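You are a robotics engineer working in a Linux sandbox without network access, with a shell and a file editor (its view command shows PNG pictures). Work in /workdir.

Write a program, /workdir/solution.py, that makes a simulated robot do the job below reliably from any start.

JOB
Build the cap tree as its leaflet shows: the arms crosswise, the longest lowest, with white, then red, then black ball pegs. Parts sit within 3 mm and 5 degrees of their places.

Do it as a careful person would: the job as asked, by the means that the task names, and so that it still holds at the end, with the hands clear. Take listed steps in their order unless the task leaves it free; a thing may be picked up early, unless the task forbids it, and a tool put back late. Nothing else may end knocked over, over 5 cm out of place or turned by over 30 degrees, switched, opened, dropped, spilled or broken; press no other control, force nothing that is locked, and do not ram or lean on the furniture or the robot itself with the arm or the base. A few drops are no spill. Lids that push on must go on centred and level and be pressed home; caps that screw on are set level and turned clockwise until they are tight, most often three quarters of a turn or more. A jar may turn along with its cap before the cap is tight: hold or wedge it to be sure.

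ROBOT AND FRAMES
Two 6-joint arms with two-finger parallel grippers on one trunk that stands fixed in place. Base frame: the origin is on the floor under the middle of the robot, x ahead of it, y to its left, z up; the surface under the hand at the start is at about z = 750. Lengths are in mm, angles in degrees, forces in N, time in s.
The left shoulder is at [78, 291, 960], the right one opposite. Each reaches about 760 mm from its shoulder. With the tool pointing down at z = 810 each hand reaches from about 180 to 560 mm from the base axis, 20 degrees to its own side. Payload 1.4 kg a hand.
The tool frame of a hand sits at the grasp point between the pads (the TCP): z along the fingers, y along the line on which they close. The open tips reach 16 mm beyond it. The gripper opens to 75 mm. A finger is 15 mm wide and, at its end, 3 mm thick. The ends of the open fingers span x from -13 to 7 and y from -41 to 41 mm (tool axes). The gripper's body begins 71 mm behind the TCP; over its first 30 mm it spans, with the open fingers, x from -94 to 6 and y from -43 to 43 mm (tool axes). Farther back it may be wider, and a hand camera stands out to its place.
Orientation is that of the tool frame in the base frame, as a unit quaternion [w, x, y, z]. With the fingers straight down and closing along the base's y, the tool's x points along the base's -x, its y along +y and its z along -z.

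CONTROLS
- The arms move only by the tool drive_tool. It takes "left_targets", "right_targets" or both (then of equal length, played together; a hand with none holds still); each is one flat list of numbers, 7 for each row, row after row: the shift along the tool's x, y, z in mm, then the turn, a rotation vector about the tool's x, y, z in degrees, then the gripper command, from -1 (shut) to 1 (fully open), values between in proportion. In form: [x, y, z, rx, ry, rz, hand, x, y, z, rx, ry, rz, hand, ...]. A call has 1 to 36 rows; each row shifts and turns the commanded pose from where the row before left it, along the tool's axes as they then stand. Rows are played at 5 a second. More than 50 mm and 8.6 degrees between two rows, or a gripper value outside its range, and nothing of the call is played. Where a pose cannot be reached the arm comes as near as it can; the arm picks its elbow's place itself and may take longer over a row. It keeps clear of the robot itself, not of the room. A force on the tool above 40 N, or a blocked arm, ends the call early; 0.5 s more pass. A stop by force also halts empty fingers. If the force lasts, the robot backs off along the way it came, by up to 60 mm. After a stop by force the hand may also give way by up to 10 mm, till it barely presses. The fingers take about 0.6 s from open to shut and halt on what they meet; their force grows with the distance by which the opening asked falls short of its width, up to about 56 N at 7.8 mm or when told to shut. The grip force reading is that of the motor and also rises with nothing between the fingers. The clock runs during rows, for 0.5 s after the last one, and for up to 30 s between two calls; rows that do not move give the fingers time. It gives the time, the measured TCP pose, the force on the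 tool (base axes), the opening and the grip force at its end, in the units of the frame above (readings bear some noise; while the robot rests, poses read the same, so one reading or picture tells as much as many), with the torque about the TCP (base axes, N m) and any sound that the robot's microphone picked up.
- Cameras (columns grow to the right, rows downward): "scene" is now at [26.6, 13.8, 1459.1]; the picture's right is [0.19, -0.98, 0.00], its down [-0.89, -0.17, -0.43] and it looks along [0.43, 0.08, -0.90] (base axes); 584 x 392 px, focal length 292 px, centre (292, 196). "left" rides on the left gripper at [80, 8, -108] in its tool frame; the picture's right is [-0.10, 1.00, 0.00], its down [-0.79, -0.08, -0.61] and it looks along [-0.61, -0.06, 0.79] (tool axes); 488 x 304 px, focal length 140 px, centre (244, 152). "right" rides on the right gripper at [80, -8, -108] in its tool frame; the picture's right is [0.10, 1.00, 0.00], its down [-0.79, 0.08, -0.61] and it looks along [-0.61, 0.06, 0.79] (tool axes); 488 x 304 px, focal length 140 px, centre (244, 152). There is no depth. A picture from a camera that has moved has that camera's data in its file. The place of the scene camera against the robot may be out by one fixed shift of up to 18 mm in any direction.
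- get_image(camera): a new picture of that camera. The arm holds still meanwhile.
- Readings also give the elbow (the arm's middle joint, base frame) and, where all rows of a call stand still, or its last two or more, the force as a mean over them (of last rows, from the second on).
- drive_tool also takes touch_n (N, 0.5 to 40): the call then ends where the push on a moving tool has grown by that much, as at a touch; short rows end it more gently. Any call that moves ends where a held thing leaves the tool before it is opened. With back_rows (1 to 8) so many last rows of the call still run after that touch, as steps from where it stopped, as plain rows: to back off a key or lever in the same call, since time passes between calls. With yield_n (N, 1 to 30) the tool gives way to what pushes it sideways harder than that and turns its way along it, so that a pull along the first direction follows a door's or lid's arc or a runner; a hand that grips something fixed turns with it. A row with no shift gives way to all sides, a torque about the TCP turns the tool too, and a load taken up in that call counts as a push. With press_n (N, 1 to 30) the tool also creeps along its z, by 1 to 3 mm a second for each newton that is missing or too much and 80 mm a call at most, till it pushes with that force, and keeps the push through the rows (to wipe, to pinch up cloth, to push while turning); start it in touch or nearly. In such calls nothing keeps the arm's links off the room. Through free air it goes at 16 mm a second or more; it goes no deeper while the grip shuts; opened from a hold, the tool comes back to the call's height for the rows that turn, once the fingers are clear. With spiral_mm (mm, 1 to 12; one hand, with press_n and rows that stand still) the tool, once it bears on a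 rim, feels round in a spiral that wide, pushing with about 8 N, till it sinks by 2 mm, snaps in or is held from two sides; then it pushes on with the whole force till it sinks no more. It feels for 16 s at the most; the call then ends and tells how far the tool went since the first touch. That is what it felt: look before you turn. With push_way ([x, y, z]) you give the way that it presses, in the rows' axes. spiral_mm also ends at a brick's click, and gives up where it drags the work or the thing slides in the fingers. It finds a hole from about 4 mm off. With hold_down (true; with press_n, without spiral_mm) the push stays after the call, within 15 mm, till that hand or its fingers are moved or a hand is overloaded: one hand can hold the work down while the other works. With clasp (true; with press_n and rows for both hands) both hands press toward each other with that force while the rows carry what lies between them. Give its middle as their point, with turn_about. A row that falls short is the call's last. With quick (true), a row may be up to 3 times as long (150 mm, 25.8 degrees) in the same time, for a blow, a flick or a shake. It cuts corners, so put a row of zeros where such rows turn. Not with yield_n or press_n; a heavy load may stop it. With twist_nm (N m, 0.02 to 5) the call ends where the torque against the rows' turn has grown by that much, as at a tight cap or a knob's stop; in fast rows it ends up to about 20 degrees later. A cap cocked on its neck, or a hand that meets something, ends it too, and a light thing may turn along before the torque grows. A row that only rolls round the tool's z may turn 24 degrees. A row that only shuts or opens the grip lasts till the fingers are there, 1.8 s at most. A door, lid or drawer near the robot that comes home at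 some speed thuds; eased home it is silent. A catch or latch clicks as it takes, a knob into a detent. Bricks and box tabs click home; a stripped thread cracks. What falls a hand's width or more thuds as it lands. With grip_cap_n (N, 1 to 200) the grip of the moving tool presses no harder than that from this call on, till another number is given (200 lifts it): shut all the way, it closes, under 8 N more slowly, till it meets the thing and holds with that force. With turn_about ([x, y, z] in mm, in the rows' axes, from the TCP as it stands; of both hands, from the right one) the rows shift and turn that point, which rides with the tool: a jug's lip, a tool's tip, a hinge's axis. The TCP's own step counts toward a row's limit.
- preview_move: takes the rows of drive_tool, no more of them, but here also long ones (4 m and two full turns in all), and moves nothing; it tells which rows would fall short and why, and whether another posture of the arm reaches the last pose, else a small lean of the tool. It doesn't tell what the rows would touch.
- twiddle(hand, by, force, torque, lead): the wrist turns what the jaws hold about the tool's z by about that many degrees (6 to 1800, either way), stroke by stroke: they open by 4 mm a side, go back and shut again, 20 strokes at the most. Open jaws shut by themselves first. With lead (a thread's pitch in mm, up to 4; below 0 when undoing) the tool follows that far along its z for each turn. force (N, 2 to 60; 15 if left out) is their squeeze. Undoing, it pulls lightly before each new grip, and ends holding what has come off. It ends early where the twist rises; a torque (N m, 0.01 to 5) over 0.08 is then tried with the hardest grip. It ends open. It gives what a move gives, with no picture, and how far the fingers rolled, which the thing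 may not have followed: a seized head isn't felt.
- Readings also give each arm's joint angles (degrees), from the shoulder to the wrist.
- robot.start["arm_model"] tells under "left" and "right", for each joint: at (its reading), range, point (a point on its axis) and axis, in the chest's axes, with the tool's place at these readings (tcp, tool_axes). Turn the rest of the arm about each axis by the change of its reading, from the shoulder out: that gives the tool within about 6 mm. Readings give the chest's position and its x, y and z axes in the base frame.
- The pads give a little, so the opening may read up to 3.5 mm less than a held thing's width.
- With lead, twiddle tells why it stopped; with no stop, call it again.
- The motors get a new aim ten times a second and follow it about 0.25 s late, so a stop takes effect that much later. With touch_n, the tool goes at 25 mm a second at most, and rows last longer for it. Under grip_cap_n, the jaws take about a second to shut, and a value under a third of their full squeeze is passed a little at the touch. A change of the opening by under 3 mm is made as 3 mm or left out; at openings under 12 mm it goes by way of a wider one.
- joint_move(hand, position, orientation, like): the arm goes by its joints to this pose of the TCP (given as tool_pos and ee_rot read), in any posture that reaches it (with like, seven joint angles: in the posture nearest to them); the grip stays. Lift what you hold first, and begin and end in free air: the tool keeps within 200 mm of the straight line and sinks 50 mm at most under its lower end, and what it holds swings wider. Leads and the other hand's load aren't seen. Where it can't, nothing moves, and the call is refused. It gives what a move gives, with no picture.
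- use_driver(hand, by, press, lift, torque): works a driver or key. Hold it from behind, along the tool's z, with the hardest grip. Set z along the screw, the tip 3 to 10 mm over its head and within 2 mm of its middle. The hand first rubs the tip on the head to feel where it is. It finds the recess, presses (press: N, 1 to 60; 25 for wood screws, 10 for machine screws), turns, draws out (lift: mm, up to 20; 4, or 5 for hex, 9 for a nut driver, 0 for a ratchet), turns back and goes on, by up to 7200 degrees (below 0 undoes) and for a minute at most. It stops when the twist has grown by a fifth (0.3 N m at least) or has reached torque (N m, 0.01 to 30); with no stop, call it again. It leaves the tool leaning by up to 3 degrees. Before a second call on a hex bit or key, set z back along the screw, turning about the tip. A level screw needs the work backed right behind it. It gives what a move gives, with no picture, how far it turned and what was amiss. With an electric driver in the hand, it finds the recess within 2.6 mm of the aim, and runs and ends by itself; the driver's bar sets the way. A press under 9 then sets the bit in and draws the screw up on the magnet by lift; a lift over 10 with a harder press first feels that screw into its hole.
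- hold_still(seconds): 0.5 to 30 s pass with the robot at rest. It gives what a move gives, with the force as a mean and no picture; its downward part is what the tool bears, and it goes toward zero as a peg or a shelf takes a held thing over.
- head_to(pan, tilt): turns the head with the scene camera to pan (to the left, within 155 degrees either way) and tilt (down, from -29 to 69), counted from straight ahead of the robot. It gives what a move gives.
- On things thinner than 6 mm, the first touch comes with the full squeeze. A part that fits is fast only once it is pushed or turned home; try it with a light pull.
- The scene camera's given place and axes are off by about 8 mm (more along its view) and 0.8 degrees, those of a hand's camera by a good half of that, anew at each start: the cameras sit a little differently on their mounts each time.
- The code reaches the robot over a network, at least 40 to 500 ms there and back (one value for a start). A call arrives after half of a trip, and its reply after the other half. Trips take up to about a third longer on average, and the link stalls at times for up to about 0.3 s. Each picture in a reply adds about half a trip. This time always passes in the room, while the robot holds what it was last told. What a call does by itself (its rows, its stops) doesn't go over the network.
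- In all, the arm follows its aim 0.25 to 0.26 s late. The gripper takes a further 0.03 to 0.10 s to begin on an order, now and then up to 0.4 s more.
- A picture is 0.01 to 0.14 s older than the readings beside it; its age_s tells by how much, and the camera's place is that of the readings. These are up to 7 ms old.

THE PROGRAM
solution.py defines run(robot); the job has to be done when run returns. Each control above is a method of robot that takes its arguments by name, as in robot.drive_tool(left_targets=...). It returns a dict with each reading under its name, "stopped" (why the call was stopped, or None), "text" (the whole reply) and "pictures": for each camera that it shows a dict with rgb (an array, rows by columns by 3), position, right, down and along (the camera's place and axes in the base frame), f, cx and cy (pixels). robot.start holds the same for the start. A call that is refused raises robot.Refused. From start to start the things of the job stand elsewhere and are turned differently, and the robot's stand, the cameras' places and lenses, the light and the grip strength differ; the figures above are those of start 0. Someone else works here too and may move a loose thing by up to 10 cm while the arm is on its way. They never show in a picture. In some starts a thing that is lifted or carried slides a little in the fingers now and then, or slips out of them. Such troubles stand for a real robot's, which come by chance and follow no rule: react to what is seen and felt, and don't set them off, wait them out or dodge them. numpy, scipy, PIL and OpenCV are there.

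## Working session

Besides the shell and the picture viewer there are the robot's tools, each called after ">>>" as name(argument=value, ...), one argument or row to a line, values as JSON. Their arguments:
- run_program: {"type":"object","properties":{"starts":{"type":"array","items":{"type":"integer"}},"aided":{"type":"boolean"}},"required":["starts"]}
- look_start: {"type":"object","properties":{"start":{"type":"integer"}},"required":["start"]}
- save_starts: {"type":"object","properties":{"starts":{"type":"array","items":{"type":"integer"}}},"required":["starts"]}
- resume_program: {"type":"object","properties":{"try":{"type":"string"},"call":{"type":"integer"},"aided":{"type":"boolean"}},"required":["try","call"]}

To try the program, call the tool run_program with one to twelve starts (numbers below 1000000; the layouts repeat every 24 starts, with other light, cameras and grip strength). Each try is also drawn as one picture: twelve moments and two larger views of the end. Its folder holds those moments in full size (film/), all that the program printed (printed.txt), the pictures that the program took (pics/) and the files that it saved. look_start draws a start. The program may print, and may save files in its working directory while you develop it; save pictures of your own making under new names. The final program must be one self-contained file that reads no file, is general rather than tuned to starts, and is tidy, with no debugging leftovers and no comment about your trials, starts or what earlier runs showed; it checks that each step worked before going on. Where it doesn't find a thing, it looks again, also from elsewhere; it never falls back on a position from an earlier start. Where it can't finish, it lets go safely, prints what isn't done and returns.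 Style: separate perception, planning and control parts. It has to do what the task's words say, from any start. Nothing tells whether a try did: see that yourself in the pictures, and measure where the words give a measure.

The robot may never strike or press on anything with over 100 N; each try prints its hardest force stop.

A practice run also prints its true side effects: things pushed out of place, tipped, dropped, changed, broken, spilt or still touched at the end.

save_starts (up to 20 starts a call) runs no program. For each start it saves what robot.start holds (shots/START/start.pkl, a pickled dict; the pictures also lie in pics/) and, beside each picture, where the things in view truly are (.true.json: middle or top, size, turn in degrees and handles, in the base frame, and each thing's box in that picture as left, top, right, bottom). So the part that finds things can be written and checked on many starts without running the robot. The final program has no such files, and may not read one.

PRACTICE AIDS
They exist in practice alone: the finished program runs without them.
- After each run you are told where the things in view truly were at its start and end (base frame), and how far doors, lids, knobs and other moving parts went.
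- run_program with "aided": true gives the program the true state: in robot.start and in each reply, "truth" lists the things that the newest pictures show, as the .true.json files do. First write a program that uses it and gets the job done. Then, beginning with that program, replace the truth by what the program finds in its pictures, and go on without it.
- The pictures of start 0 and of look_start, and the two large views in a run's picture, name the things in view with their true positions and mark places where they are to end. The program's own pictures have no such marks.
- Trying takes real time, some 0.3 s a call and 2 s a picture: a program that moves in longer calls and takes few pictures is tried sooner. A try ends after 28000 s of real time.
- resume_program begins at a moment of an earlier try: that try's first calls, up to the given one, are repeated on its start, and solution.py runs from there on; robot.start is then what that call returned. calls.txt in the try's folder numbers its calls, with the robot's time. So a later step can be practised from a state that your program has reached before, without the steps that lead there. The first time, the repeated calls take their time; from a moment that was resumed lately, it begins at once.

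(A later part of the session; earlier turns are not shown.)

View /workdir/v/m0.png

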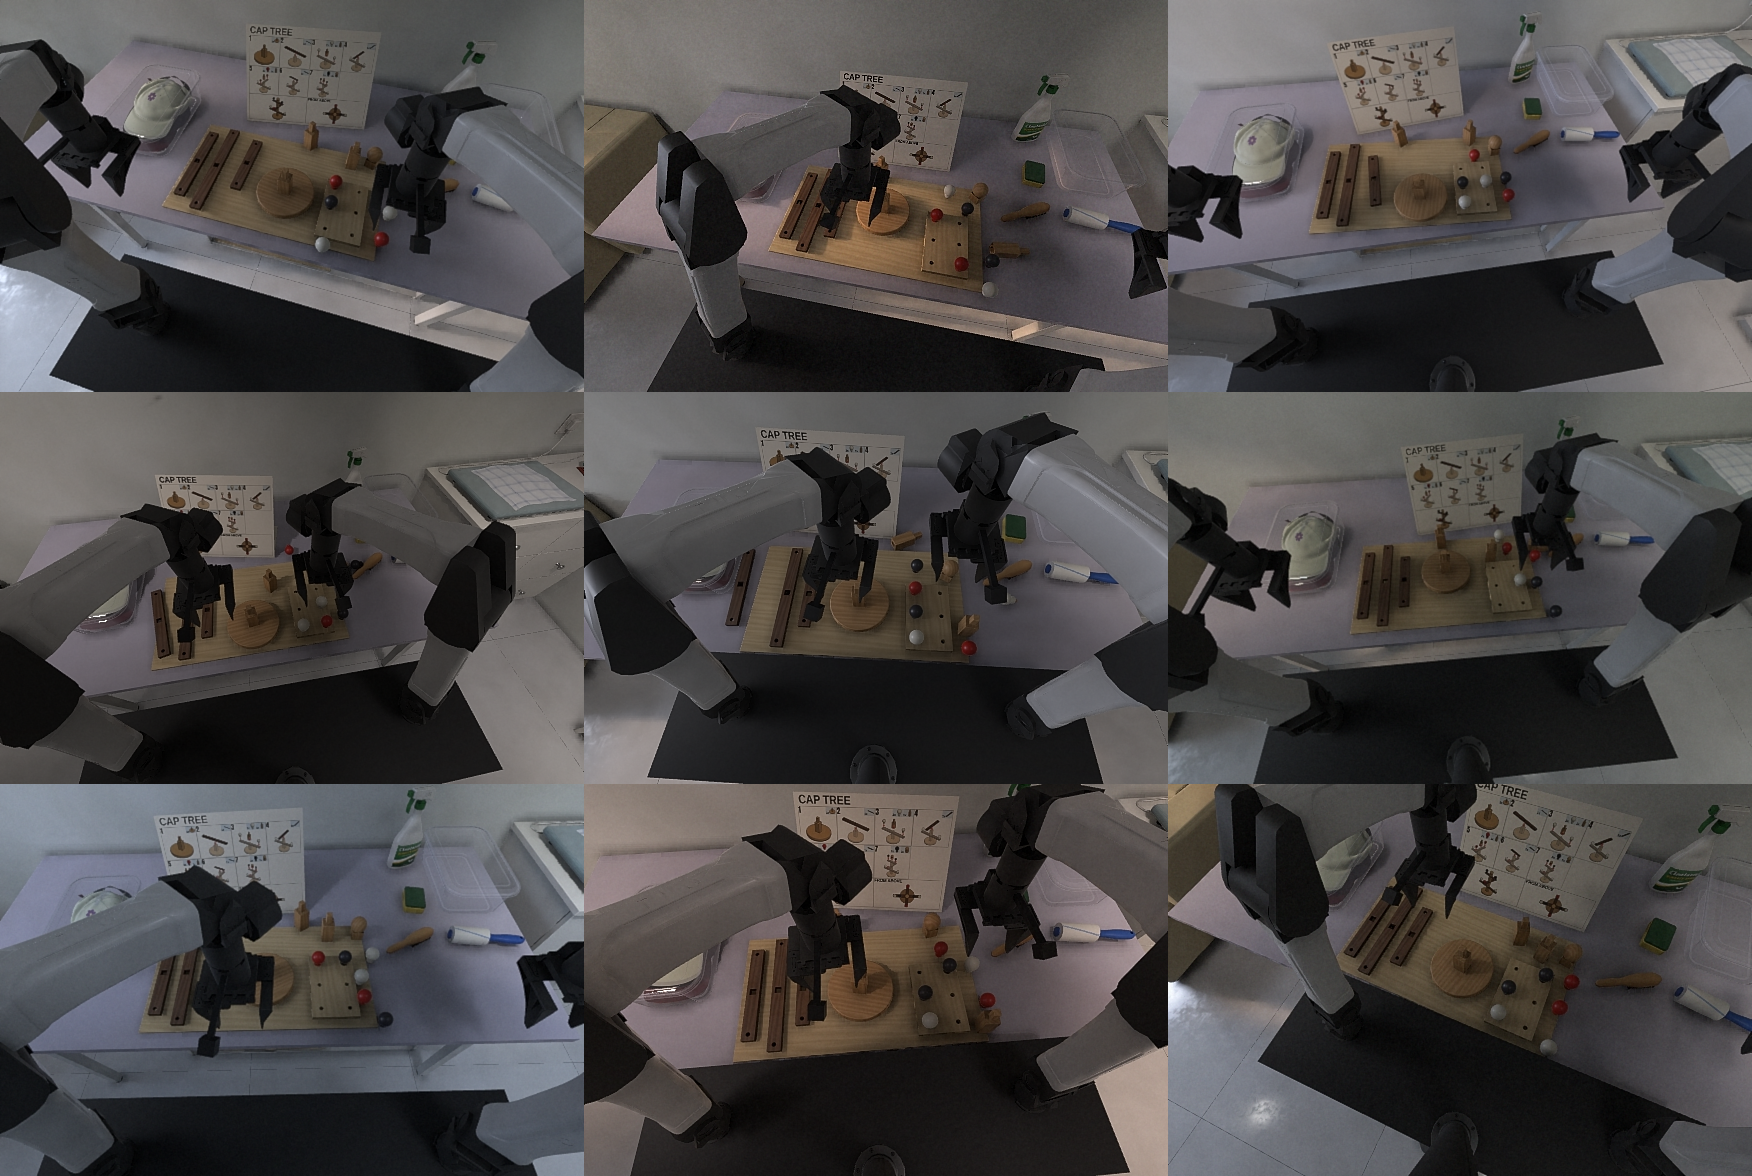

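View /workdir/v/m1.png

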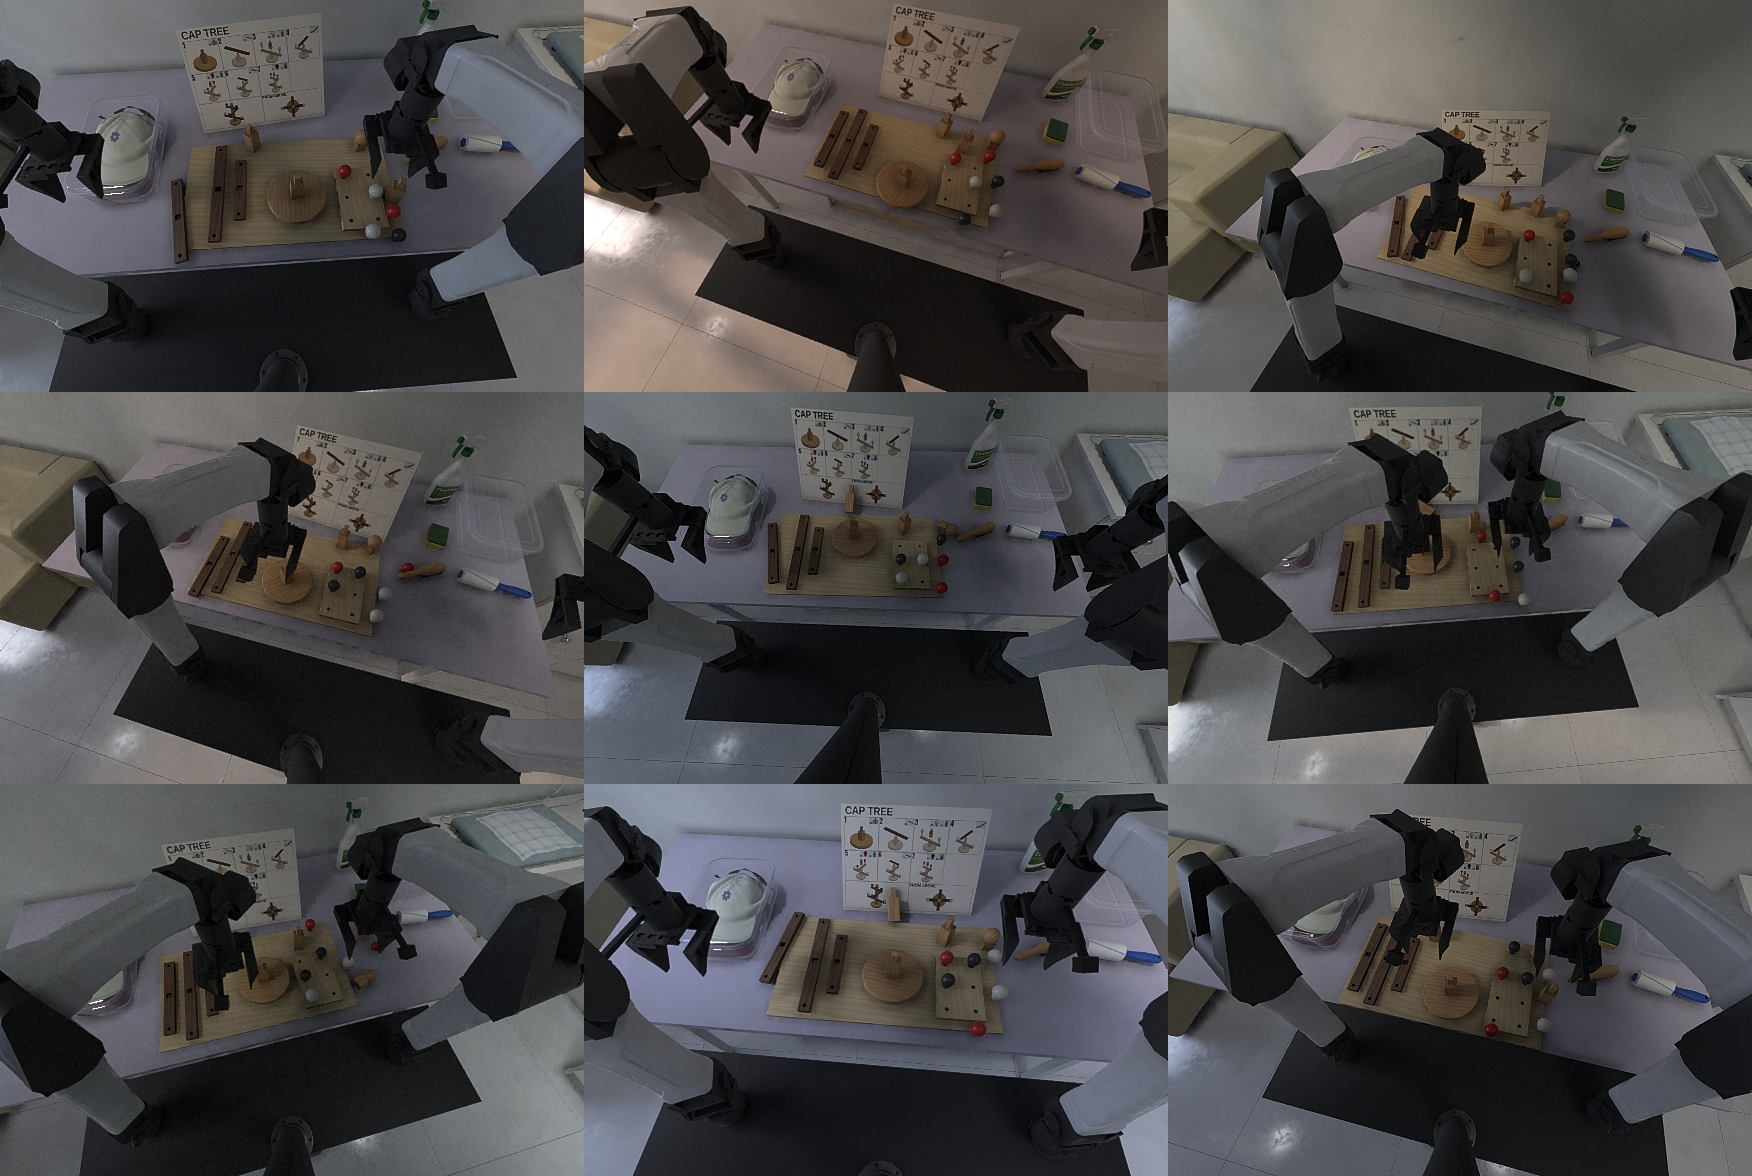

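```bash
cd /workdir; cat > lib0.py <<'E'
import numpy as np, time, pickle
from scipy.spatial.transform import Rotation as Rot
def q2R(q): return Rot.from_quat([q[1],q[2],q[3],q[0]]).as_matrix()
def R2q(R):
    q=Rot.from_matrix(R).as_quat(); return [float(q[3]),float(q[0]),float(q[1]),float(q[2])]
RD=np.diag([-1.,1,-1])
def Rz(a): return Rot.from_euler('z',a,degrees=True).as_matrix()
def Ry(a): return Rot.from_euler('y',a,degrees=True).as_matrix()
def Rx(a): return Rot.from_euler('x',a,degrees=True).as_matrix()
class A:
    def __init__(s,robot,h):
        s.r=robot;s.h=h;s.last=robot.start
        s.p=np.array(s.last[h+'_tool_pos']);s.R=q2R(s.last[h+'_ee_rot']);s.g=1
    def rows(s,p,R,g=None,step=30,ang=7):
        p=np.array(p,float)
        if g is not None: s.g=g
        rv=Rot.from_matrix(s.R.T@R).as_rotvec(degrees=True)
        n=int(max(1,np.ceil(np.linalg.norm(p-s.p)/step),np.ceil(np.linalg.norm(rv)/ang)))
        d=(p-s.p)/n;out=[]
        for i in range(n):
            out.append(list(s.R.T@d)+list(rv/n)+[s.g])
            s.R=s.R@Rot.from_rotvec(rv/n,degrees=True).as_matrix()
        s.p=p
        return out
    def go(s,p,R,g=None,step=30,ang=7,still=0,**kw):
        rows=s.rows(p,R,g,step,ang)+[[0]*6+[s.g]]*still
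        for i in range(0,len(rows),36):
            t=time.time()
            s.last=s.r.drive_tool(**{s.h+'_targets':[float(x) for r in rows[i:i+36] for x in r]},**kw)
            m=np.array(s.last[s.h+'_tool_pos']);Rm=q2R(s.last[s.h+'_ee_rot'])
            print(s.h,'cmd',s.p.round(1),'err',(m-s.p).round(1),Rot.from_matrix(Rm@s.R.T).as_rotvec(degrees=True).round(1),'F',s.last[s.h+'_ft_force'],'stop',s.last['stopped'],'pics',list(s.last['pictures']),'rt %.1f'%(time.time()-t))
        return s.last
E
cat lib0.py > solution.py; cat >> solution.py <<'E'
def run(robot):
    L=A(robot,'left');R=A(robot,'right')
    r=L.go([300,330,1050],RD)
    print(r['text']); print(r.keys())
    r=robot.head_to(pan=5,tilt=50); print(r['text'],list(r['pictures']))
    r=robot.get_image(camera='scene'); print(r['text'],r.keys())
    # leaflet close-up
    for p in ([560,150,930],[600,100,880],[600,190,880]):
        r=L.go([400,200,1000],RD@Ry(0))
        r=L.go(p,Ry(-45)@RD)
        r=robot.get_image(camera='left')
    L.go([400,200,1050],RD)
    L.go([300,330,1050],RD)
    R.go([330,-160,900],RD)
    r=robot.get_image(camera='right')
    R.go([500,-160,920],RD)
    r=robot.get_image(camera='right')
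    R.go([300,-260,920],RD)
    R.go([300,-270,830],Rz(90)@RD)
    r=robot.get_image(camera='right')
    print(r['text'])
E
sed -i 's/for p in (\[560,150,930\],\[600,100,880\],\[600,190,880\])/for p in ([600,150,960],[610,70,960],[610,200,960])/' solution.py
```

```text
(no output)
```

>>> run_program(
  starts=[0],
  aided=true,
)

```text
start 0: the program ran to its end; ended at 30 s after 21 calls; force stops 0; side effects: none; picture: runs/004_start0/film.png
truly, at the start (base frame, mm): tree foot middle [343.0, 88.0, 819.0], turned 94.0 degrees; long arm middle [365.0, 330.0, 765.0], turned 0.0 degrees; ball peg middle [241.0, -175.0, 788.0], turned 180.0 degrees; ball peg middle [299.0, -159.0, 788.0], turned -15.0 degrees; trunk block middle [539.0, 105.0, 810.0], turned 120.0 degrees; medium arm middle [365.0, 395.0, 765.0], turned 0.0 degrees; ball peg middle [384.0, -45.0, 790.0], turned -90.0 degrees; ball peg middle [182.0, -102.0, 780.0], turned 139.0 degrees; trunk block middle [454.0, -180.0, 810.0], turned 5.0 degrees; short arm middle [365.0, 265.0, 765.0], turned 0.0 degrees; ball peg middle [590.0, -109.0, 766.0], turned -59.0 degrees; ball peg middle [312.0, -45.0, 790.0], turned -90.0 degrees; tree top middle [517.0, -189.0, 796.0], turned -179.0 degrees; cap tree board middle [365.0, 120.0, 761.0], turned -90.0 degrees; cap brush middle [459.0, -328.0, 766.0], turned -62.0 degrees; lint roller roll middle [472.0, -507.0, 776.0], turned to 0.0 degrees (shut 0.0, open 360.0)
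truly, at the end (base frame, mm): tree foot middle [343.0, 88.0, 819.0], turned 94.0 degrees; long arm middle [365.0, 330.0, 765.0], turned 0.0 degrees; ball peg middle [241.0, -175.0, 788.0], turned 180.0 degrees; ball peg middle [299.0, -159.0, 788.0], turned -15.0 degrees; trunk block middle [539.0, 105.0, 810.0], turned 120.0 degrees; medium arm middle [365.0, 395.0, 765.0], turned 0.0 degrees; ball peg middle [384.0, -45.0, 790.0], turned -90.0 degrees; ball peg middle [182.0, -102.0, 780.0], turned 139.0 degrees; trunk block middle [454.0, -180.0, 810.0], turned 5.0 degrees; short arm middle [365.0, 265.0, 765.0], turned 0.0 degrees; ball peg middle [590.0, -109.0, 766.0], turned -59.0 degrees; ball peg middle [312.0, -45.0, 790.0], turned -90.0 degrees; tree top middle [517.0, -189.0, 796.0], turned -179.0 degrees; cap brush middle [459.0, -328.0, 766.0], turned -62.0 degrees; cap tree board middle [365.0, 120.0, 761.0], turned -90.0 degrees; sponge middle [640.0, -385.0, 766.0]
truly, parts that move: lint roller roll turns from 0 (shut) to 360 (open) degrees: 0 at the start, 0 to 0 on the way, 0 at the end
nt angles', 'left_elbow', 'left hand out of reach, approached as far as the arm can', 'right_tool_pos', 'right_ee_rot', 'right_ft_force', 'right_moment', 'right_finger_gap', 'right_finger_force', 'right_joint angles', 'right_elbow', "left joints allow a turn about the tool's z of", 'chest position', 'chest axes', 'head pan, tilt', 'truth', 'pictures'])
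time_s: 2.9
left_tool_pos: [296.1, 275.5, 1034.2]
left_ee_rot: [0.0, -0.001, 1.0, 0.002]
left_ft_force: [0.7, -0.5, -0.8]
left_moment: [0.03, 0.01, 0.02]
left_finger_gap: 75.0
left_finger_force: 0.2
left_joint angles: [5.1, 3.1, 0.0, 89.1, 87.9, 90.2, 5.2]
left_elbow: [94.1, 297.0, 1223.9]
right_tool_pos: [307.6, -299.8, 1012.3]
right_ee_rot: [0.0, -0.001, 1.0, 0.003]
right_ft_force: [-0.3, 0.6, 0.2]
right_moment: [0.03, 0.01, -0.01]
right_finger_gap: 75.0
right_finger_force: 0.0
right_joint angles: [-0.1, 4.6, 0.0, 92.5, 82.9, 89.7, -0.2]
right_elbow: [100.9, -300.0, 1223.1]
chest position: [-0.0, 0.0, 960.0]
chest axes: [[1.0, 0.0, 0.0], [0.0, 1.0, 0.0], [0.0, 0.0, 1.0]]
head pan, tilt: [5.0, 50.1] []
taken dict_keys(['stopped', 'text', 'taken', 'truth', 'pictures'])
left cmd [ 400.  200. 1000.] err [ -2.4 -55.8 -14.4] [-0.1 -0.  -0.2] F [-3.6, 0.9, -0.8] stop None pics [] rt 1.1
left cmd [600. 150. 960.] err [ -1.4 -56.6 -12.3] [ 0.  -0.2  0.3] F [-2.6, 1.6, 0.2] stop None pics [] rt 1.3
left cmd [ 400.  200. 1000.] err [ -1.6 -56.4 -14.4] [ 0.2 -0.5 -0.1] F [3.4, -0.3, 0.7] stop None pics [] rt 1.3
left cmd [610.  70. 960.] err [ -2.3 -55.8 -11. ] [-0.3 -0.4  0.2] F [0.6, 0.2, 1.6] stop None pics [] rt 1.8
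left cmd [ 400.  200. 1000.] err [ -1.7 -57.1 -15.2] [ 0.2 -0.5 -0. ] F [0.7, -0.5, 0.2] stop None pics [] rt 1.6
left cmd [610. 200. 960.] err [ -1.9 -58.4 -12.8] [-0.4 -0.1 -0.2] F [-4.2, 0.5, 0.0] stop None pics [] rt 1.4
left cmd [ 400.  200. 1050.] err [ 39.8 -57.6 -34. ] [ 0.  -9.8 -0.2] F [-2.8, 1.4, -2.0] stop None pics [] rt 1.2
left cmd [ 300.  330. 1050.] err [ 41.4 -57.  -51.6] [ 0.2 -9.5  0.1] F [2.2, -0.5, 1.1] stop None pics [] rt 1.0
right cmd [ 330. -160.  900.] err [-0.3  0.7  0.2] [0.1 0.  0.3] F [-2.2, -0.6, 0.1] stop None pics [] rt 1.1
right cmd [ 500. -160.  920.] err [-16.2   1.   -2.7] [ 0.1 -0.2  0. ] F [-4.4, -0.2, -1.4] stop None pics [] rt 1.2
right cmd [ 300. -260.  920.] err [-15.4   1.5  -2.2] [-0.1  0.1 -0. ] F [2.4, 0.0, 0.1] stop None pics [] rt 1.4
right cmd [ 300. -270.  830.] err [-14.9  -1.3  -2.7] [-0.  -0.3 -0.4] F [0.4, 0.4, 0.5] stop None pics [] rt 2.1
taken
```

```bash
cd /workdir; ls -R runs/004_start0; head -c 2500 runs/004_start0/printed.txt; cat runs/004_start0/calls.txt | cut -c1-200; cat runs/004_start0/pics/*.json | head -c 2000
```

```text
runs/004_start0:
calls.txt
film
film.png
pics
printed.txt
solution.py

runs/004_start0/film:
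00_0s.png
01_3s.png
02_3s.png
03_9s.png
04_9s.png
05_16s.png
06_16s.png
07_22s.png
08_22s.png
09_30s.png
10_30s.png
11_30s.png

runs/004_start0/pics:
000_left.json
000_left.png
000_right.json
000_right.png
000_scene.json
000_scene.png
003_scene.json
003_scene.png
006_left.json
006_left.png
010_left.json
010_left.png
014_left.json
014_left.png
019_right.json
019_right.png
021_right.json
021_right.png
025_right.json
025_right.png
left cmd [ 300.  330. 1050.] err [ -3.9 -54.4 -15.8] [0.2 0.1 0.1] F [-0.1, 0.2, -1.2] stop None pics [] rt 1.0
time_s: 1.6
left_tool_pos: [296.1, 275.6, 1034.2]
left_ee_rot: [-0.001, -0.001, 1.0, 0.002]
left_ft_force: [-0.1, 0.2, -1.2]
left_moment: [0.01, 0.02, 0.03]
left_finger_gap: 75.0
left_finger_force: 0.0
left_joint angles: [5.1, 3.1, 0.0, 89.1, 87.9, 90.2, 5.2]
left_elbow: [94.1, 297.0, 1223.9]
left hand out of reach, approached as far as the arm can: row 5 (row 5: joint 4 at its end (1 is at the shoulder); short by 30.0 mm and 0.0 degrees)
right_tool_pos: [307.6, -299.8, 1012.3]
right_ee_rot: [0.0, -0.001, 1.0, 0.003]
right_ft_force: [-0.2, 1.3, -0.1]
right_moment: [-0.01, -0.03, -0.02]
right_finger_gap: 75.0
right_finger_force: 0.1
right_joint angles: [-0.1, 4.6, 0.0, 92.5, 82.9, 89.7, -0.2]
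right_elbow: [100.9, -300.0, 1223.1]
left joints allow a turn about the tool's z of: [110.0, -100.0]
chest position: [-0.0, 0.0, 960.0]
chest axes: [[1.0, 0.0, 0.0], [0.0, 1.0, 0.0], [0.0, 0.0, 1.0]]
head pan, tilt: [10.8, 64.3]
dict_keys(['stopped', 'text', 'time_s', 'left_tool_pos', 'left_ee_rot', 'left_ft_force', 'left_moment', 'left_finger_gap', 'left_finger_force', 'left_joint angles', 'left_elbow', 'left hand out of reach, approached as far as the arm can', 'right_tool_pos', 'right_ee_rot', 'right_ft_force', 'right_moment', 'right_finger_gap', 'right_finger_force', 'right_joint angles', 'right_elbow', "left joints allow a turn about the tool's z of", 'chest position', 'chest axes', 'head pan, tilt', 'truth', 'pictures'])
time_s: 2.9
left_tool_pos: [296.1, 275.5, 1034.2]
left_ee_rot: [0.0, -0.001, 1.0, 0.002]
left_ft_force: [0.7, -0.5, -0.8]
left_moment: [0.03, 0.01, 0.02]
left_finger_gap: 75.0
left_finger_force: 0.2
left_joint angles: [5.1, 3.1, 0.0, 89.1, 87.9, 90.2, 5.2]
left_elbow: [94.1, 297.0, 1223.9]
right_tool_pos: [307.6, -299.8, 1012.3]
right_ee_rot: [0.0, -0.001, 1.0, 0.003]
right_ft_force: [-0.3, 0.6, 0.2]
right_moment: [0.03, 0.01, -0.01]
right_finger_gap: 75.0
right_finger_force: 0.0
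right_joint angles: [-0.1, 4.6, 0.0, 92.5, 82.9, 89.7, -0.2]
right_elbow: [100.9, -300.0, 1223.1]
chest position: [-0.0, 0.0, 960.0]
chest axes: [[1.0, 0.0, 0.0], [0.0, 1.0, 0.0], [0.0, 0.0, 1.0]]
head pan, tilt: [5.0, 50.1] []
taken dict_keys(['stopped', 'text', 'taken', 'truth', 'pictures'])
left cmd [ 400.  200. 1000.] err [ -2.4 -55.8 -14.4] [-0.1 -0.  -0.2] F [-3.6, 0.9, -0.8] stop None pics [] rt 1.1
left cmd [600. 150. 960.] err [ -1.4 -56.6 -12.3] [ 0. 1 1.6 s drive_tool
2 2.9 s head_to
3 3.0 s get_image
4 4.8 s drive_tool
5 6.9 s drive_tool
6 7.0 s get_image
7 9.1 s drive_tool
8 11.5 s drive_tool
9 11.6 s get_image
10 14.1 s drive_tool
11 16.3 s drive_tool
12 16.4 s get_image
13 18.5 s drive_tool
14 20.3 s drive_tool
15 22.3 s drive_tool
16 22.4 s get_image
17 24.3 s drive_tool
18 24.4 s get_image
19 26.6 s drive_tool
20 29.9 s drive_tool
21 30.0 s get_image
{"position": [213.7, 167.5, 1121.2], "right": [0.1021, 0.9948, -0.0039], "down": [0.7892, -0.0785, 0.609], "along": [0.6055, -0.0653, -0.7932], "f": 139.5, "cx": 244.0, "cy": 152.0, "age_s": 0.051}{"position": [227.4, -308.0, 1119.7], "right": [-0.0974, 0.9952, 0.0043], "down": [0.7878, 0.0744, 0.6114], "along": [0.6082, 0.0629, -0.7913], "f": 139.5, "cx": 244.0, "cy": 152.0, "age_s": 0.052}{"position": [26.6, 13.8, 1459.1], "right": [0.1869, -0.9824, 0.0], "down": [-0.8854, -0.1685, -0.4332], "along": [0.4255, 0.081, -0.9013], "f": 292.4, "cx": 292.0, "cy": 196.0, "age_s": 0.045}{"position": [48.9, 8.3, 1480.2], "right": [0.0868, -0.9962, 0.0], "down": [-0.7639, -0.0666, -0.6419], "along": [0.6395, 0.0557, -0.7668], "f": 292.4, "cx": 292.0, "cy": 196.0, "age_s": 0.024}{"position": [466.1, 101.0, 967.3], "right": [0.0657, 0.9954, 0.0686], "down": [0.1234, -0.0763, 0.9894], "along": [0.9902, -0.0565, -0.1278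], "f": 139.5, "cx": 244.0, "cy": 152.0, "age_s": 0.052}{"position": [474.9, 22.6, 967.4], "right": [0.0683, 0.9956, 0.0642], "down": [0.1219, -0.0722, 0.9899], "along": [0.9902, -0.0598, -0.1264], "f": 139.5, "cx": 244.0, "cy": 152.0, "age_s": 0.038}{"position": [475.8, 150.3, 967.3], "right": [0.0723, 0.9955, 0.0609], "down": [0.122, -0.0695, 0.9901], "along": [0.9899, -0.0642, -0.1265], "f": 139.5, "cx": 244.0, "cy": 152.0, "age_s": 0.047}{"position": [249.4, -167.8, 1007.9], "right": [-0.1022, 0.9947, 0.0018], "down": [0.7872, 0.0798, 0.6115], "along": [0.6082, 0.0639, -0.7913], "f": 139.5, "cx": 244.0, "cy": 152.0, "age_s": 0.034}{"position": [403.1, -167.1, 1024.4], "right": [-0.0969, 0.9953, 0.0017], "down": [0.784, 0.0753, 0.6161], "along": [0.6132, 0.061, -0.7876], "f": 139.5, "cx": 244.0, "cy": 152.0, "age_s": 0.037}{"position": [291.4, -351.2, 934.9], "right": [-0.9957, -0.0923, -0.0039], "down": [-0.0754, 0.7875, 0.6117], "along": [-0.0534, 0.6093, -0.7912], "f": 139.5, "cx": 244.0, "cy": 152.0, "age_s": 0.036}
```

View /workdir/runs/004_start0/film.png

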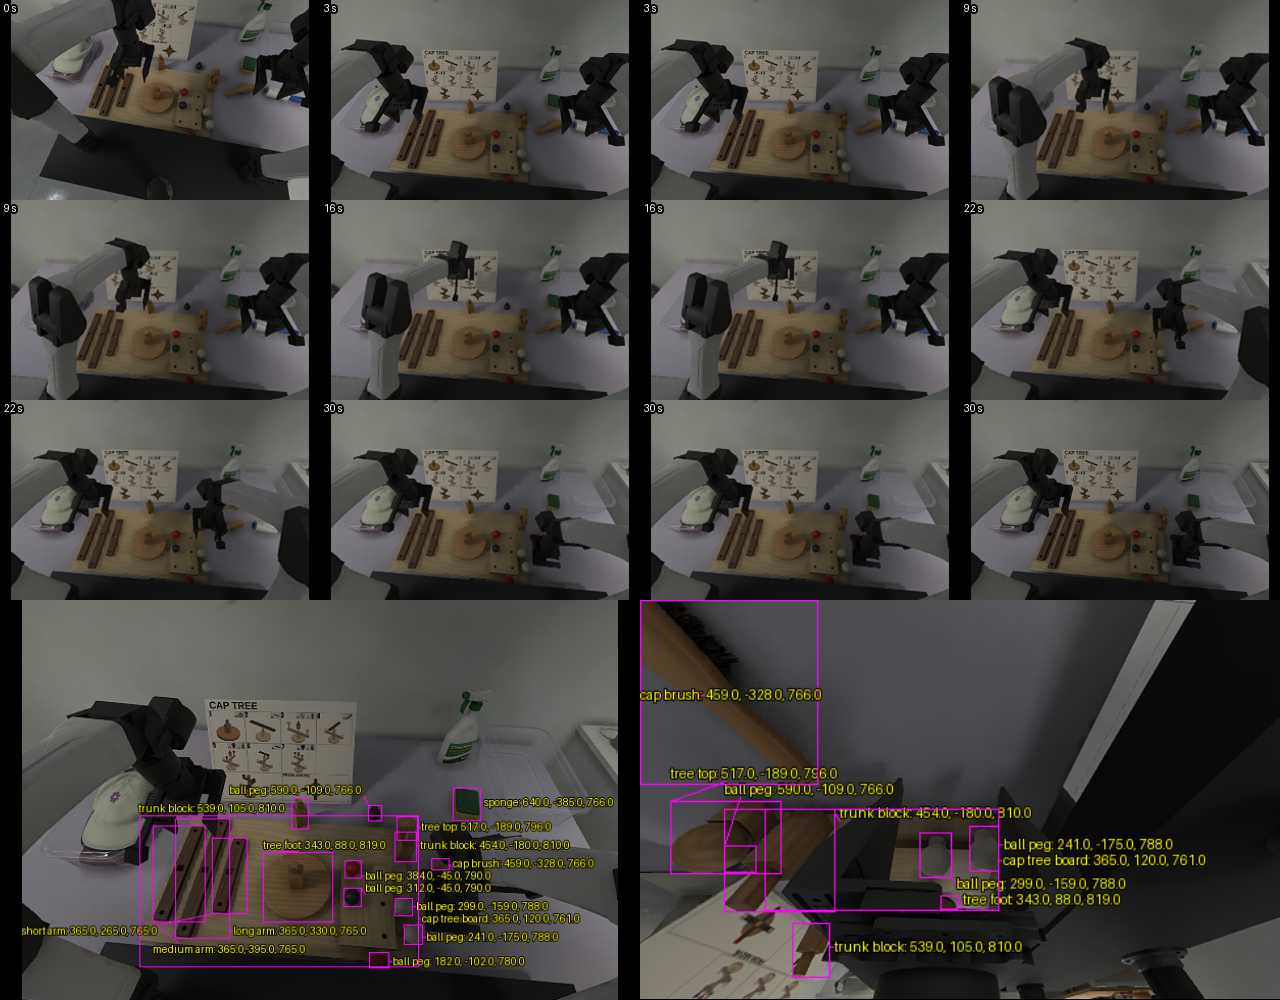

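```bash
cd /workdir; python3 -c "
import cv2,numpy as np
ims=[cv2.imread(f'runs/004_start0/pics/{n}_left.png') for n in ['006','010','014']]
ims=[cv2.resize((np.clip(i*1.6,0,255)).astype('uint8')[0:240,60:400],None,fx=2.6,fy=2.6,interpolation=cv2.INTER_CUBIC) for i in ims]
cv2.imwrite('v/a.png',np.vstack([np.hstack(ims[:2]),np.hstack([ims[2],ims[2]*0])]))
"
```

```text
(no output)
```

View /workdir/v/a.png

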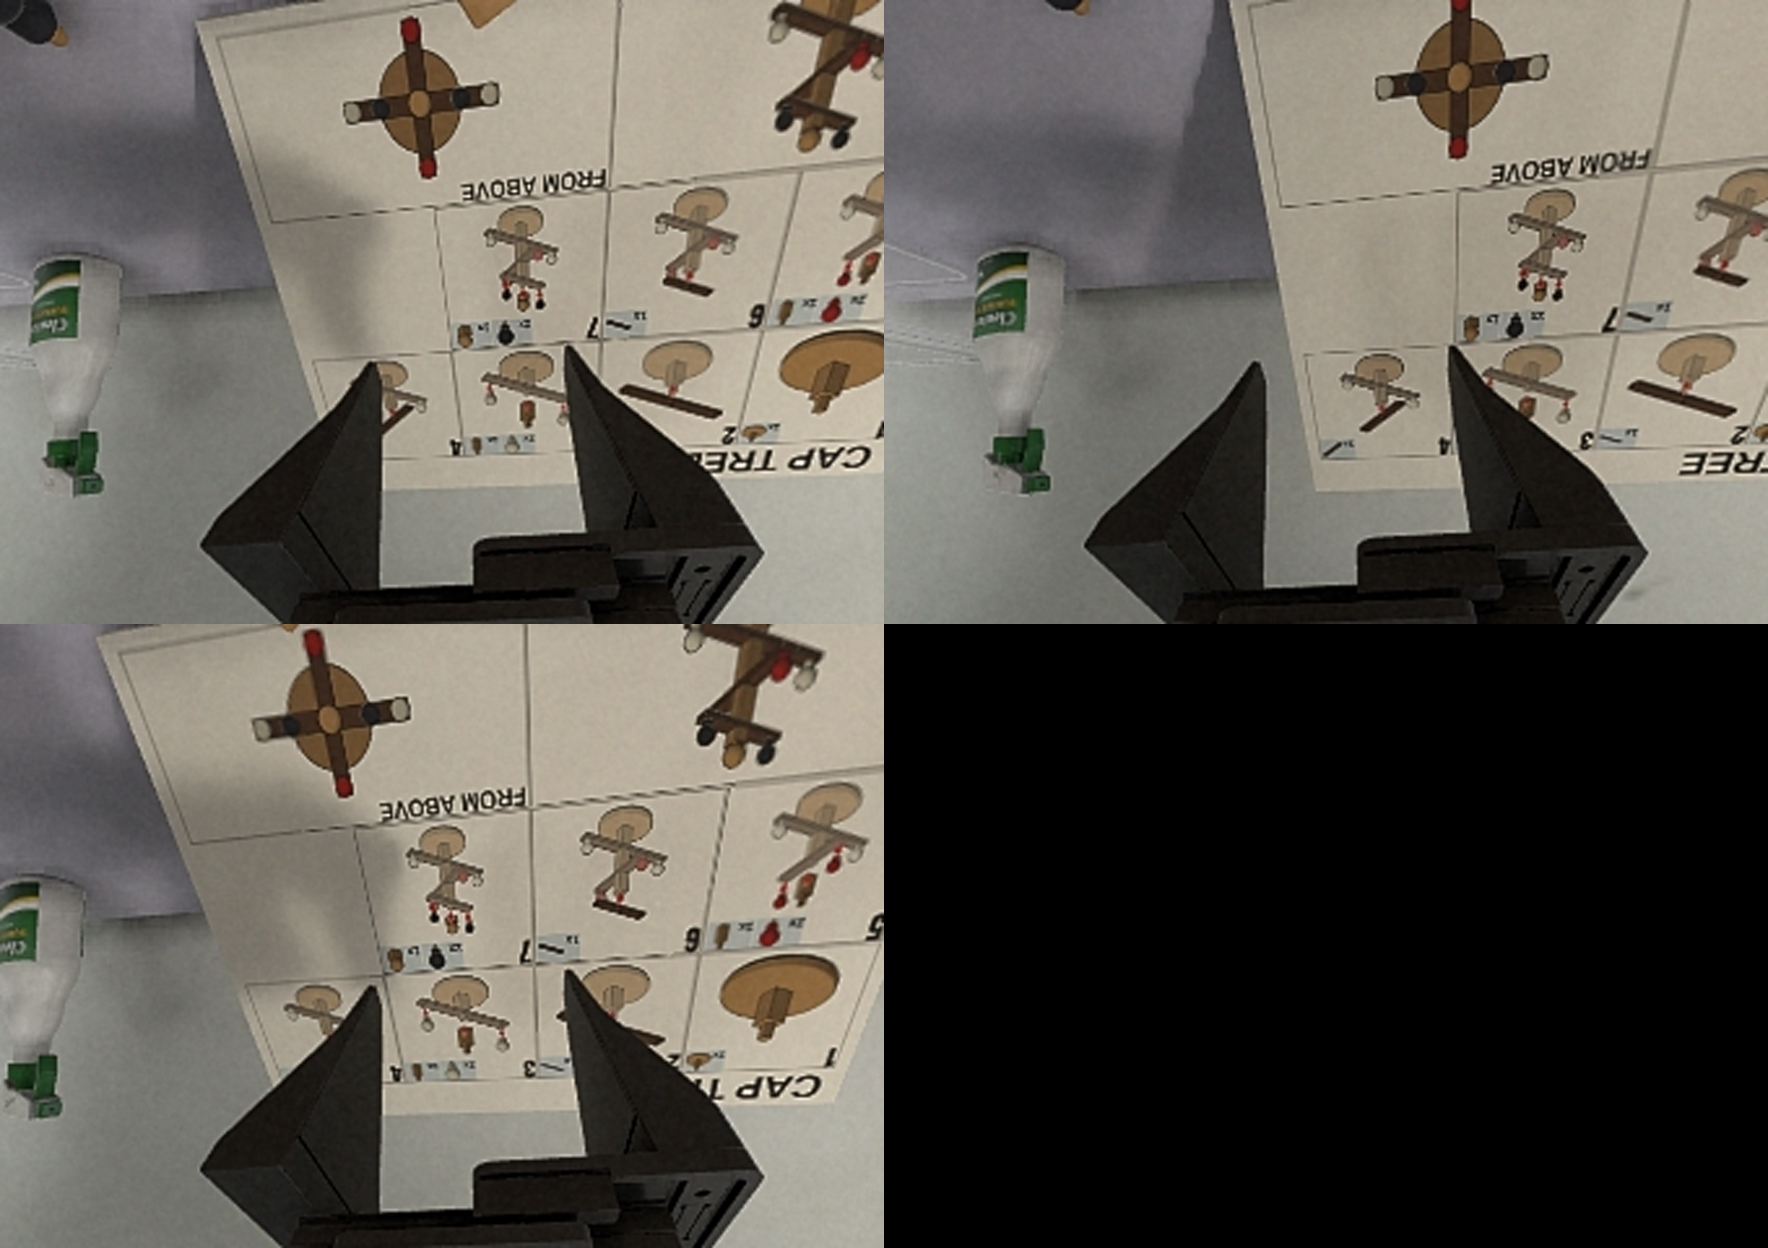

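```bash
cd /workdir; cat > kin0.py <<'E'
import numpy as np
from lib0 import *
def rot(ax,a): return Rot.from_rotvec(np.asarray(ax,float)*a,degrees=True).as_matrix()
def fk(h,q):
    s=1 if h=='left' else -1
    q1,q2,_,q4,q5,q6,q7=q
    R=Rz(-s*q1); p=np.array([60,300*s,960.])+R@[20,0,0]
    R=R@Ry(q2); p=p+R@[0,0,264]
    R=R@Ry(q4-90); p=p+R@[245,0,60]
    R=R@Ry(q5-90); p=p+R@[0,0,-74]
    R=R@Rx(s*(q6-90)); R=R@Rz(s*q7)
    return p+R@[-44,0,-166.3],R@RD
if __name__=='__main__':
    for i in range(24):
        d=pickle.load(open(f'shots/{i}/start.pkl','rb'))
        o=[]
        for h in ('left','right'):
            p,R=fk(h,d[h+'_joint angles'])
            o.append((p-d[h+'_tool_pos']).round(1)); o.append(Rot.from_matrix(R@q2R(d[h+'_ee_rot']).T).as_rotvec(degrees=True).round(1))
        print(i,*o,d['left_tool_pos'],d['right_tool_pos'],d['head pan, tilt'],d['chest position'],[round(d['pictures'][c]['f']) for c in d['pictures']])
E
python3 kin0.py
cat lib0.py > solution.py; cat >> solution.py <<'E'
def look(robot,a,target,az,tilt,back=60,up=30):
    R=Rz(az)@Ry(-tilt)@RD
    # put the target in the upper middle of the picture
    cam=np.array([80,0,-108.]); d=np.array([-np.sin(np.radians(18)),0,np.cos(np.radians(18))])
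    p=np.array(target)-R@(cam+d*back)
    a.go([p[0],p[1],max(a.p[2],p[2])],R); r=a.go(p,R)
    a.p=np.array(r[a.h+'_tool_pos']);a.R=q2R(r[a.h+'_ee_rot'])
    robot.get_image(camera=a.h)
def run(robot):
    L=A(robot,'left');R=A(robot,'right')
    L.go([300,330,1000],RD)
    look(robot,R,[421,-319,767],0,0,160)
    look(robot,R,[421,-319,767],0,30,170)
    R.go(R.p+[0,0,80],R.R)
    look(robot,R,[421,-319,767],80,20,160)
    R.go(R.p+[0,0,80],R.R)
    look(robot,R,[286,-246,780],0,0,160)
    R.go(R.p+[0,0,80],R.R)
    look(robot,R,[286,-246,780],70,35,170)
    R.go(R.p+[0,0,80],R.R)
    look(robot,R,[597,-231,796],10,45,170)
    R.go(R.p+[0,0,80],R.R)
    look(robot,R,[420,-130,773],10,10,180)
    R.go([300,-300,980],RD)
    look(robot,L,[470,211,772],0,10,140)
    look(robot,L,[390,211,772],0,0,140)
    L.go(L.p+[0,0,150],L.R)
    look(robot,L,[487,66,870],-30,40,150)
    look(robot,L,[487,66,870],-30,10,150)
    L.go(L.p+[0,0,50],L.R)
    look(robot,L,[632,96,830],-20,50,170)
E
```

```text
0 [ 0.3  0.4 -0. ] [ 0.1 -0.   0. ] [ 0.1 -0.  -0.2] [-0. -0. -0.] [292.9, 158.5, 1012.5] [307.6, -299.7, 1012.3] [10.8, 64.3] [-0.0, 0.0, 960.0] [292, 140, 140]
1 [0.2 0.1 0.3] [-0. -0. -0.] [ 0.2  0.  -0.2] [-0.1 -0.   0.1] [251.0, 472.7, 988.7] [313.3, -116.5, 989.9] [15.8, 57.3] [-0.1, -0.0, 960.0] [282, 140, 140]
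2 [0.2 0.  0.2] [-0. -0.  0.] [0.1 0.3 0.1] [-0. -0.  0.] [317.8, 105.1, 988.7] [254.9, -470.9, 988.4] [11.0, 53.7] [-0.1, 0.1, 960.1] [262, 140, 140]
3 [-0.5  0.1 -0.1] [ 0.  0. -0.] [-0.1  0.2 -0.2] [0.1 0.  0. ] [273.6, 441.1, 987.3] [244.6, -480.1, 989.3] [-8.1, 60.9] [0.0, -0.0, 960.0] [247, 140, 140]
4 [-0.  -0.1  0.1] [-0.  -0.1  0. ] [ 0.4 -0.1  0.2] [-0. -0. -0.] [305.4, 133.5, 989.8] [309.1, -126.4, 989.7] [-9.3, 55.4] [0.2, -0.1, 959.9] [235, 140, 140]
5 [-0.1 -0.1 -0. ] [-0.1  0.   0. ] [ 0.3  0.3 -0. ] [-0. -0. -0.] [262.7, 77.1, 989.7] [298.8, -150.3, 1023.0] [3.2, 63.4] [-0.0, 0.1, 960.0] [258, 140, 140]
6 [-0.3  0.1 -0. ] [ 0.  0. -0.] [ 0.  -0.  -0.3] [-0. -0. -0.] [288.5, 417.7, 986.5] [336.1, -206.5, 988.9] [-6.7, 60.1] [-0.0, -0.1, 959.8] [236, 140, 140]
7 [-0.   0.1 -0. ] [-0.1  0.   0. ] [ 0.  -0.2  0.2] [-0.1  0.   0. ] [262.7, 75.6, 989.5] [248.4, -477.0, 988.5] [-0.6, 58.8] [0.1, 0.0, 959.9] [292, 140, 140]
8 [ 0.1  0.1 -0.1] [ 0.1 -0.1  0.1] [-0.1  0.2  0.1] [-0.  0. -0.] [264.8, 66.3, 989.4] [312.7, -241.0, 989.2] [-4.9, 63.1] [0.1, -0.3, 959.9] [288, 140, 140]
9 [-0.  -0.   0.2] [-0.  0.  0.] [0.  0.3 0.3] [-0.1  0.   0. ] [330.2, 216.8, 989.4] [277.3, -438.2, 987.2] [22.9, 65.8] [0.1, -0.1, 960.0] [287, 140, 140]
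10 [ 0.3 -0.2 -0. ] [ 0.  -0.1 -0. ] [-0.3  0.  -0. ] [-0.  0. -0.] [297.6, 396.8, 986.9] [303.8, -251.9, 989.5] [-3.7, 62.0] [-0.0, 0.0, 959.8] [269, 140, 140]
11 [-0.4  0.2 -0.3] [-0.  0. -0.] [ 0.1  0.3 -0.1] [0.1 0.  0. ] [268.6, 448.5, 988.0] [251.3, -473.6, 988.7] [17.3, 63.8] [-0.0, -0.1, 960.2] [238, 140, 140]
12 [-0.1 -0.  -0. ] [-0.   0.   0.1] [0.1 0.3 0.3] [-0.1 -0.   0. ] [311.6, 121.5, 989.7] [242.7, -483.0, 989.3] [14.2, 49.0] [-0.1, -0.1, 960.0] [234, 140, 140]
13 [ 0.1  0.2 -0.1] [0.1 0.  0. ] [ 0.4 -0.3 -0.2] [-0.1 -0.   0. ] [294.6, 158.9, 989.7] [281.7, -431.3, 1022.7] [14.7, 61.9] [-0.1, 0.1, 959.9] [233, 140, 140]
14 [-0.2 -0.1  0. ] [-0.1 -0.  -0. ] [-0.1  0.1  0.3] [0. 0. 0.] [273.5, 441.8, 1012.8] [246.0, -480.4, 988.3] [1.4, 66.7] [0.1, 0.1, 960.0] [222, 140, 140]
15 [ 0.   0.3 -0.2] [-0.   0.1  0. ] [-0.1  0.3  0.1] [-0.1  0.  -0. ] [264.7, 65.9, 988.7] [291.0, -163.8, 988.6] [-4.2, 67.9] [0.0, -0.1, 959.9] [225, 140, 140]
16 [-0. -0.  0.] [0. 0. 0.] [ 0.   0.2 -0.5] [-0.  0. -0.] [269.3, 51.6, 989.5] [290.8, -266.8, 989.8] [-14.0, 62.4] [-0.1, 0.0, 959.8] [234, 140, 140]
17 [-0.2 -0.1 -0.2] [0.  0.2 0.1] [-0.3  0.   0.1] [-0.  0. -0.] [285.5, 421.2, 988.3] [343.0, -243.1, 1012.5] [4.4, 60.3] [-0.0, 0.0, 959.9] [284, 140, 140]
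18 [-0.   0.1 -0. ] [0.1 0.1 0.1] [ 0.1  0.2 -0.1] [ 0.  0. -0.] [293.8, 157.8, 989.4] [303.1, -139.8, 989.8] [13.0, 64.2] [0.0, 0.0, 959.9] [243, 140, 140]
19 [ 0.1  0.5 -0.3] [ 0.2 -0.  -0.1] [0.4 0.5 0. ] [ 0.  -0.1 -0. ] [268.1, 45.7, 988.9] [319.1, -231.0, 1014.1] [-8.6, 62.1] [0.1, 0.1, 960.0] [250, 140, 140]
20 [-0.1 -0.  -0.2] [0.  0.1 0. ] [-0.2  0.4 -0.2] [-0.   0.1 -0. ] [272.5, 26.1, 988.5] [324.2, -225.6, 988.7] [-14.7, 63.0] [0.0, -0.0, 959.9] [254, 140, 140]
21 [-0.1 -0.1  0.3] [-0.1  0.   0. ] [0.3 0.1 0.3] [ 0. -0. -0.] [262.7, 77.7, 989.5] [321.7, -228.9, 989.5] [-13.7, 62.0] [-0.2, 0.1, 959.9] [253, 140, 140]
22 [ 0.2  0.3 -0.5] [-0.  0. -0.] [-0.  -0.  -0.3] [-0.   0.1  0. ] [316.7, 107.6, 989.8] [245.1, -480.6, 988.5] [13.9, 62.2] [-0.0, -0.0, 960.0] [242, 140, 140]
23 [ 0.3 -0.2 -0.1] [-0.1 -0.1  0. ] [ 0.1 -0.1  0.1] [0.  0.  0.1] [259.4, 83.2, 989.7] [300.3, -146.6, 989.6] [13.6, 61.9] [-0.0, 0.0, 960.0] [259, 140, 140]
```

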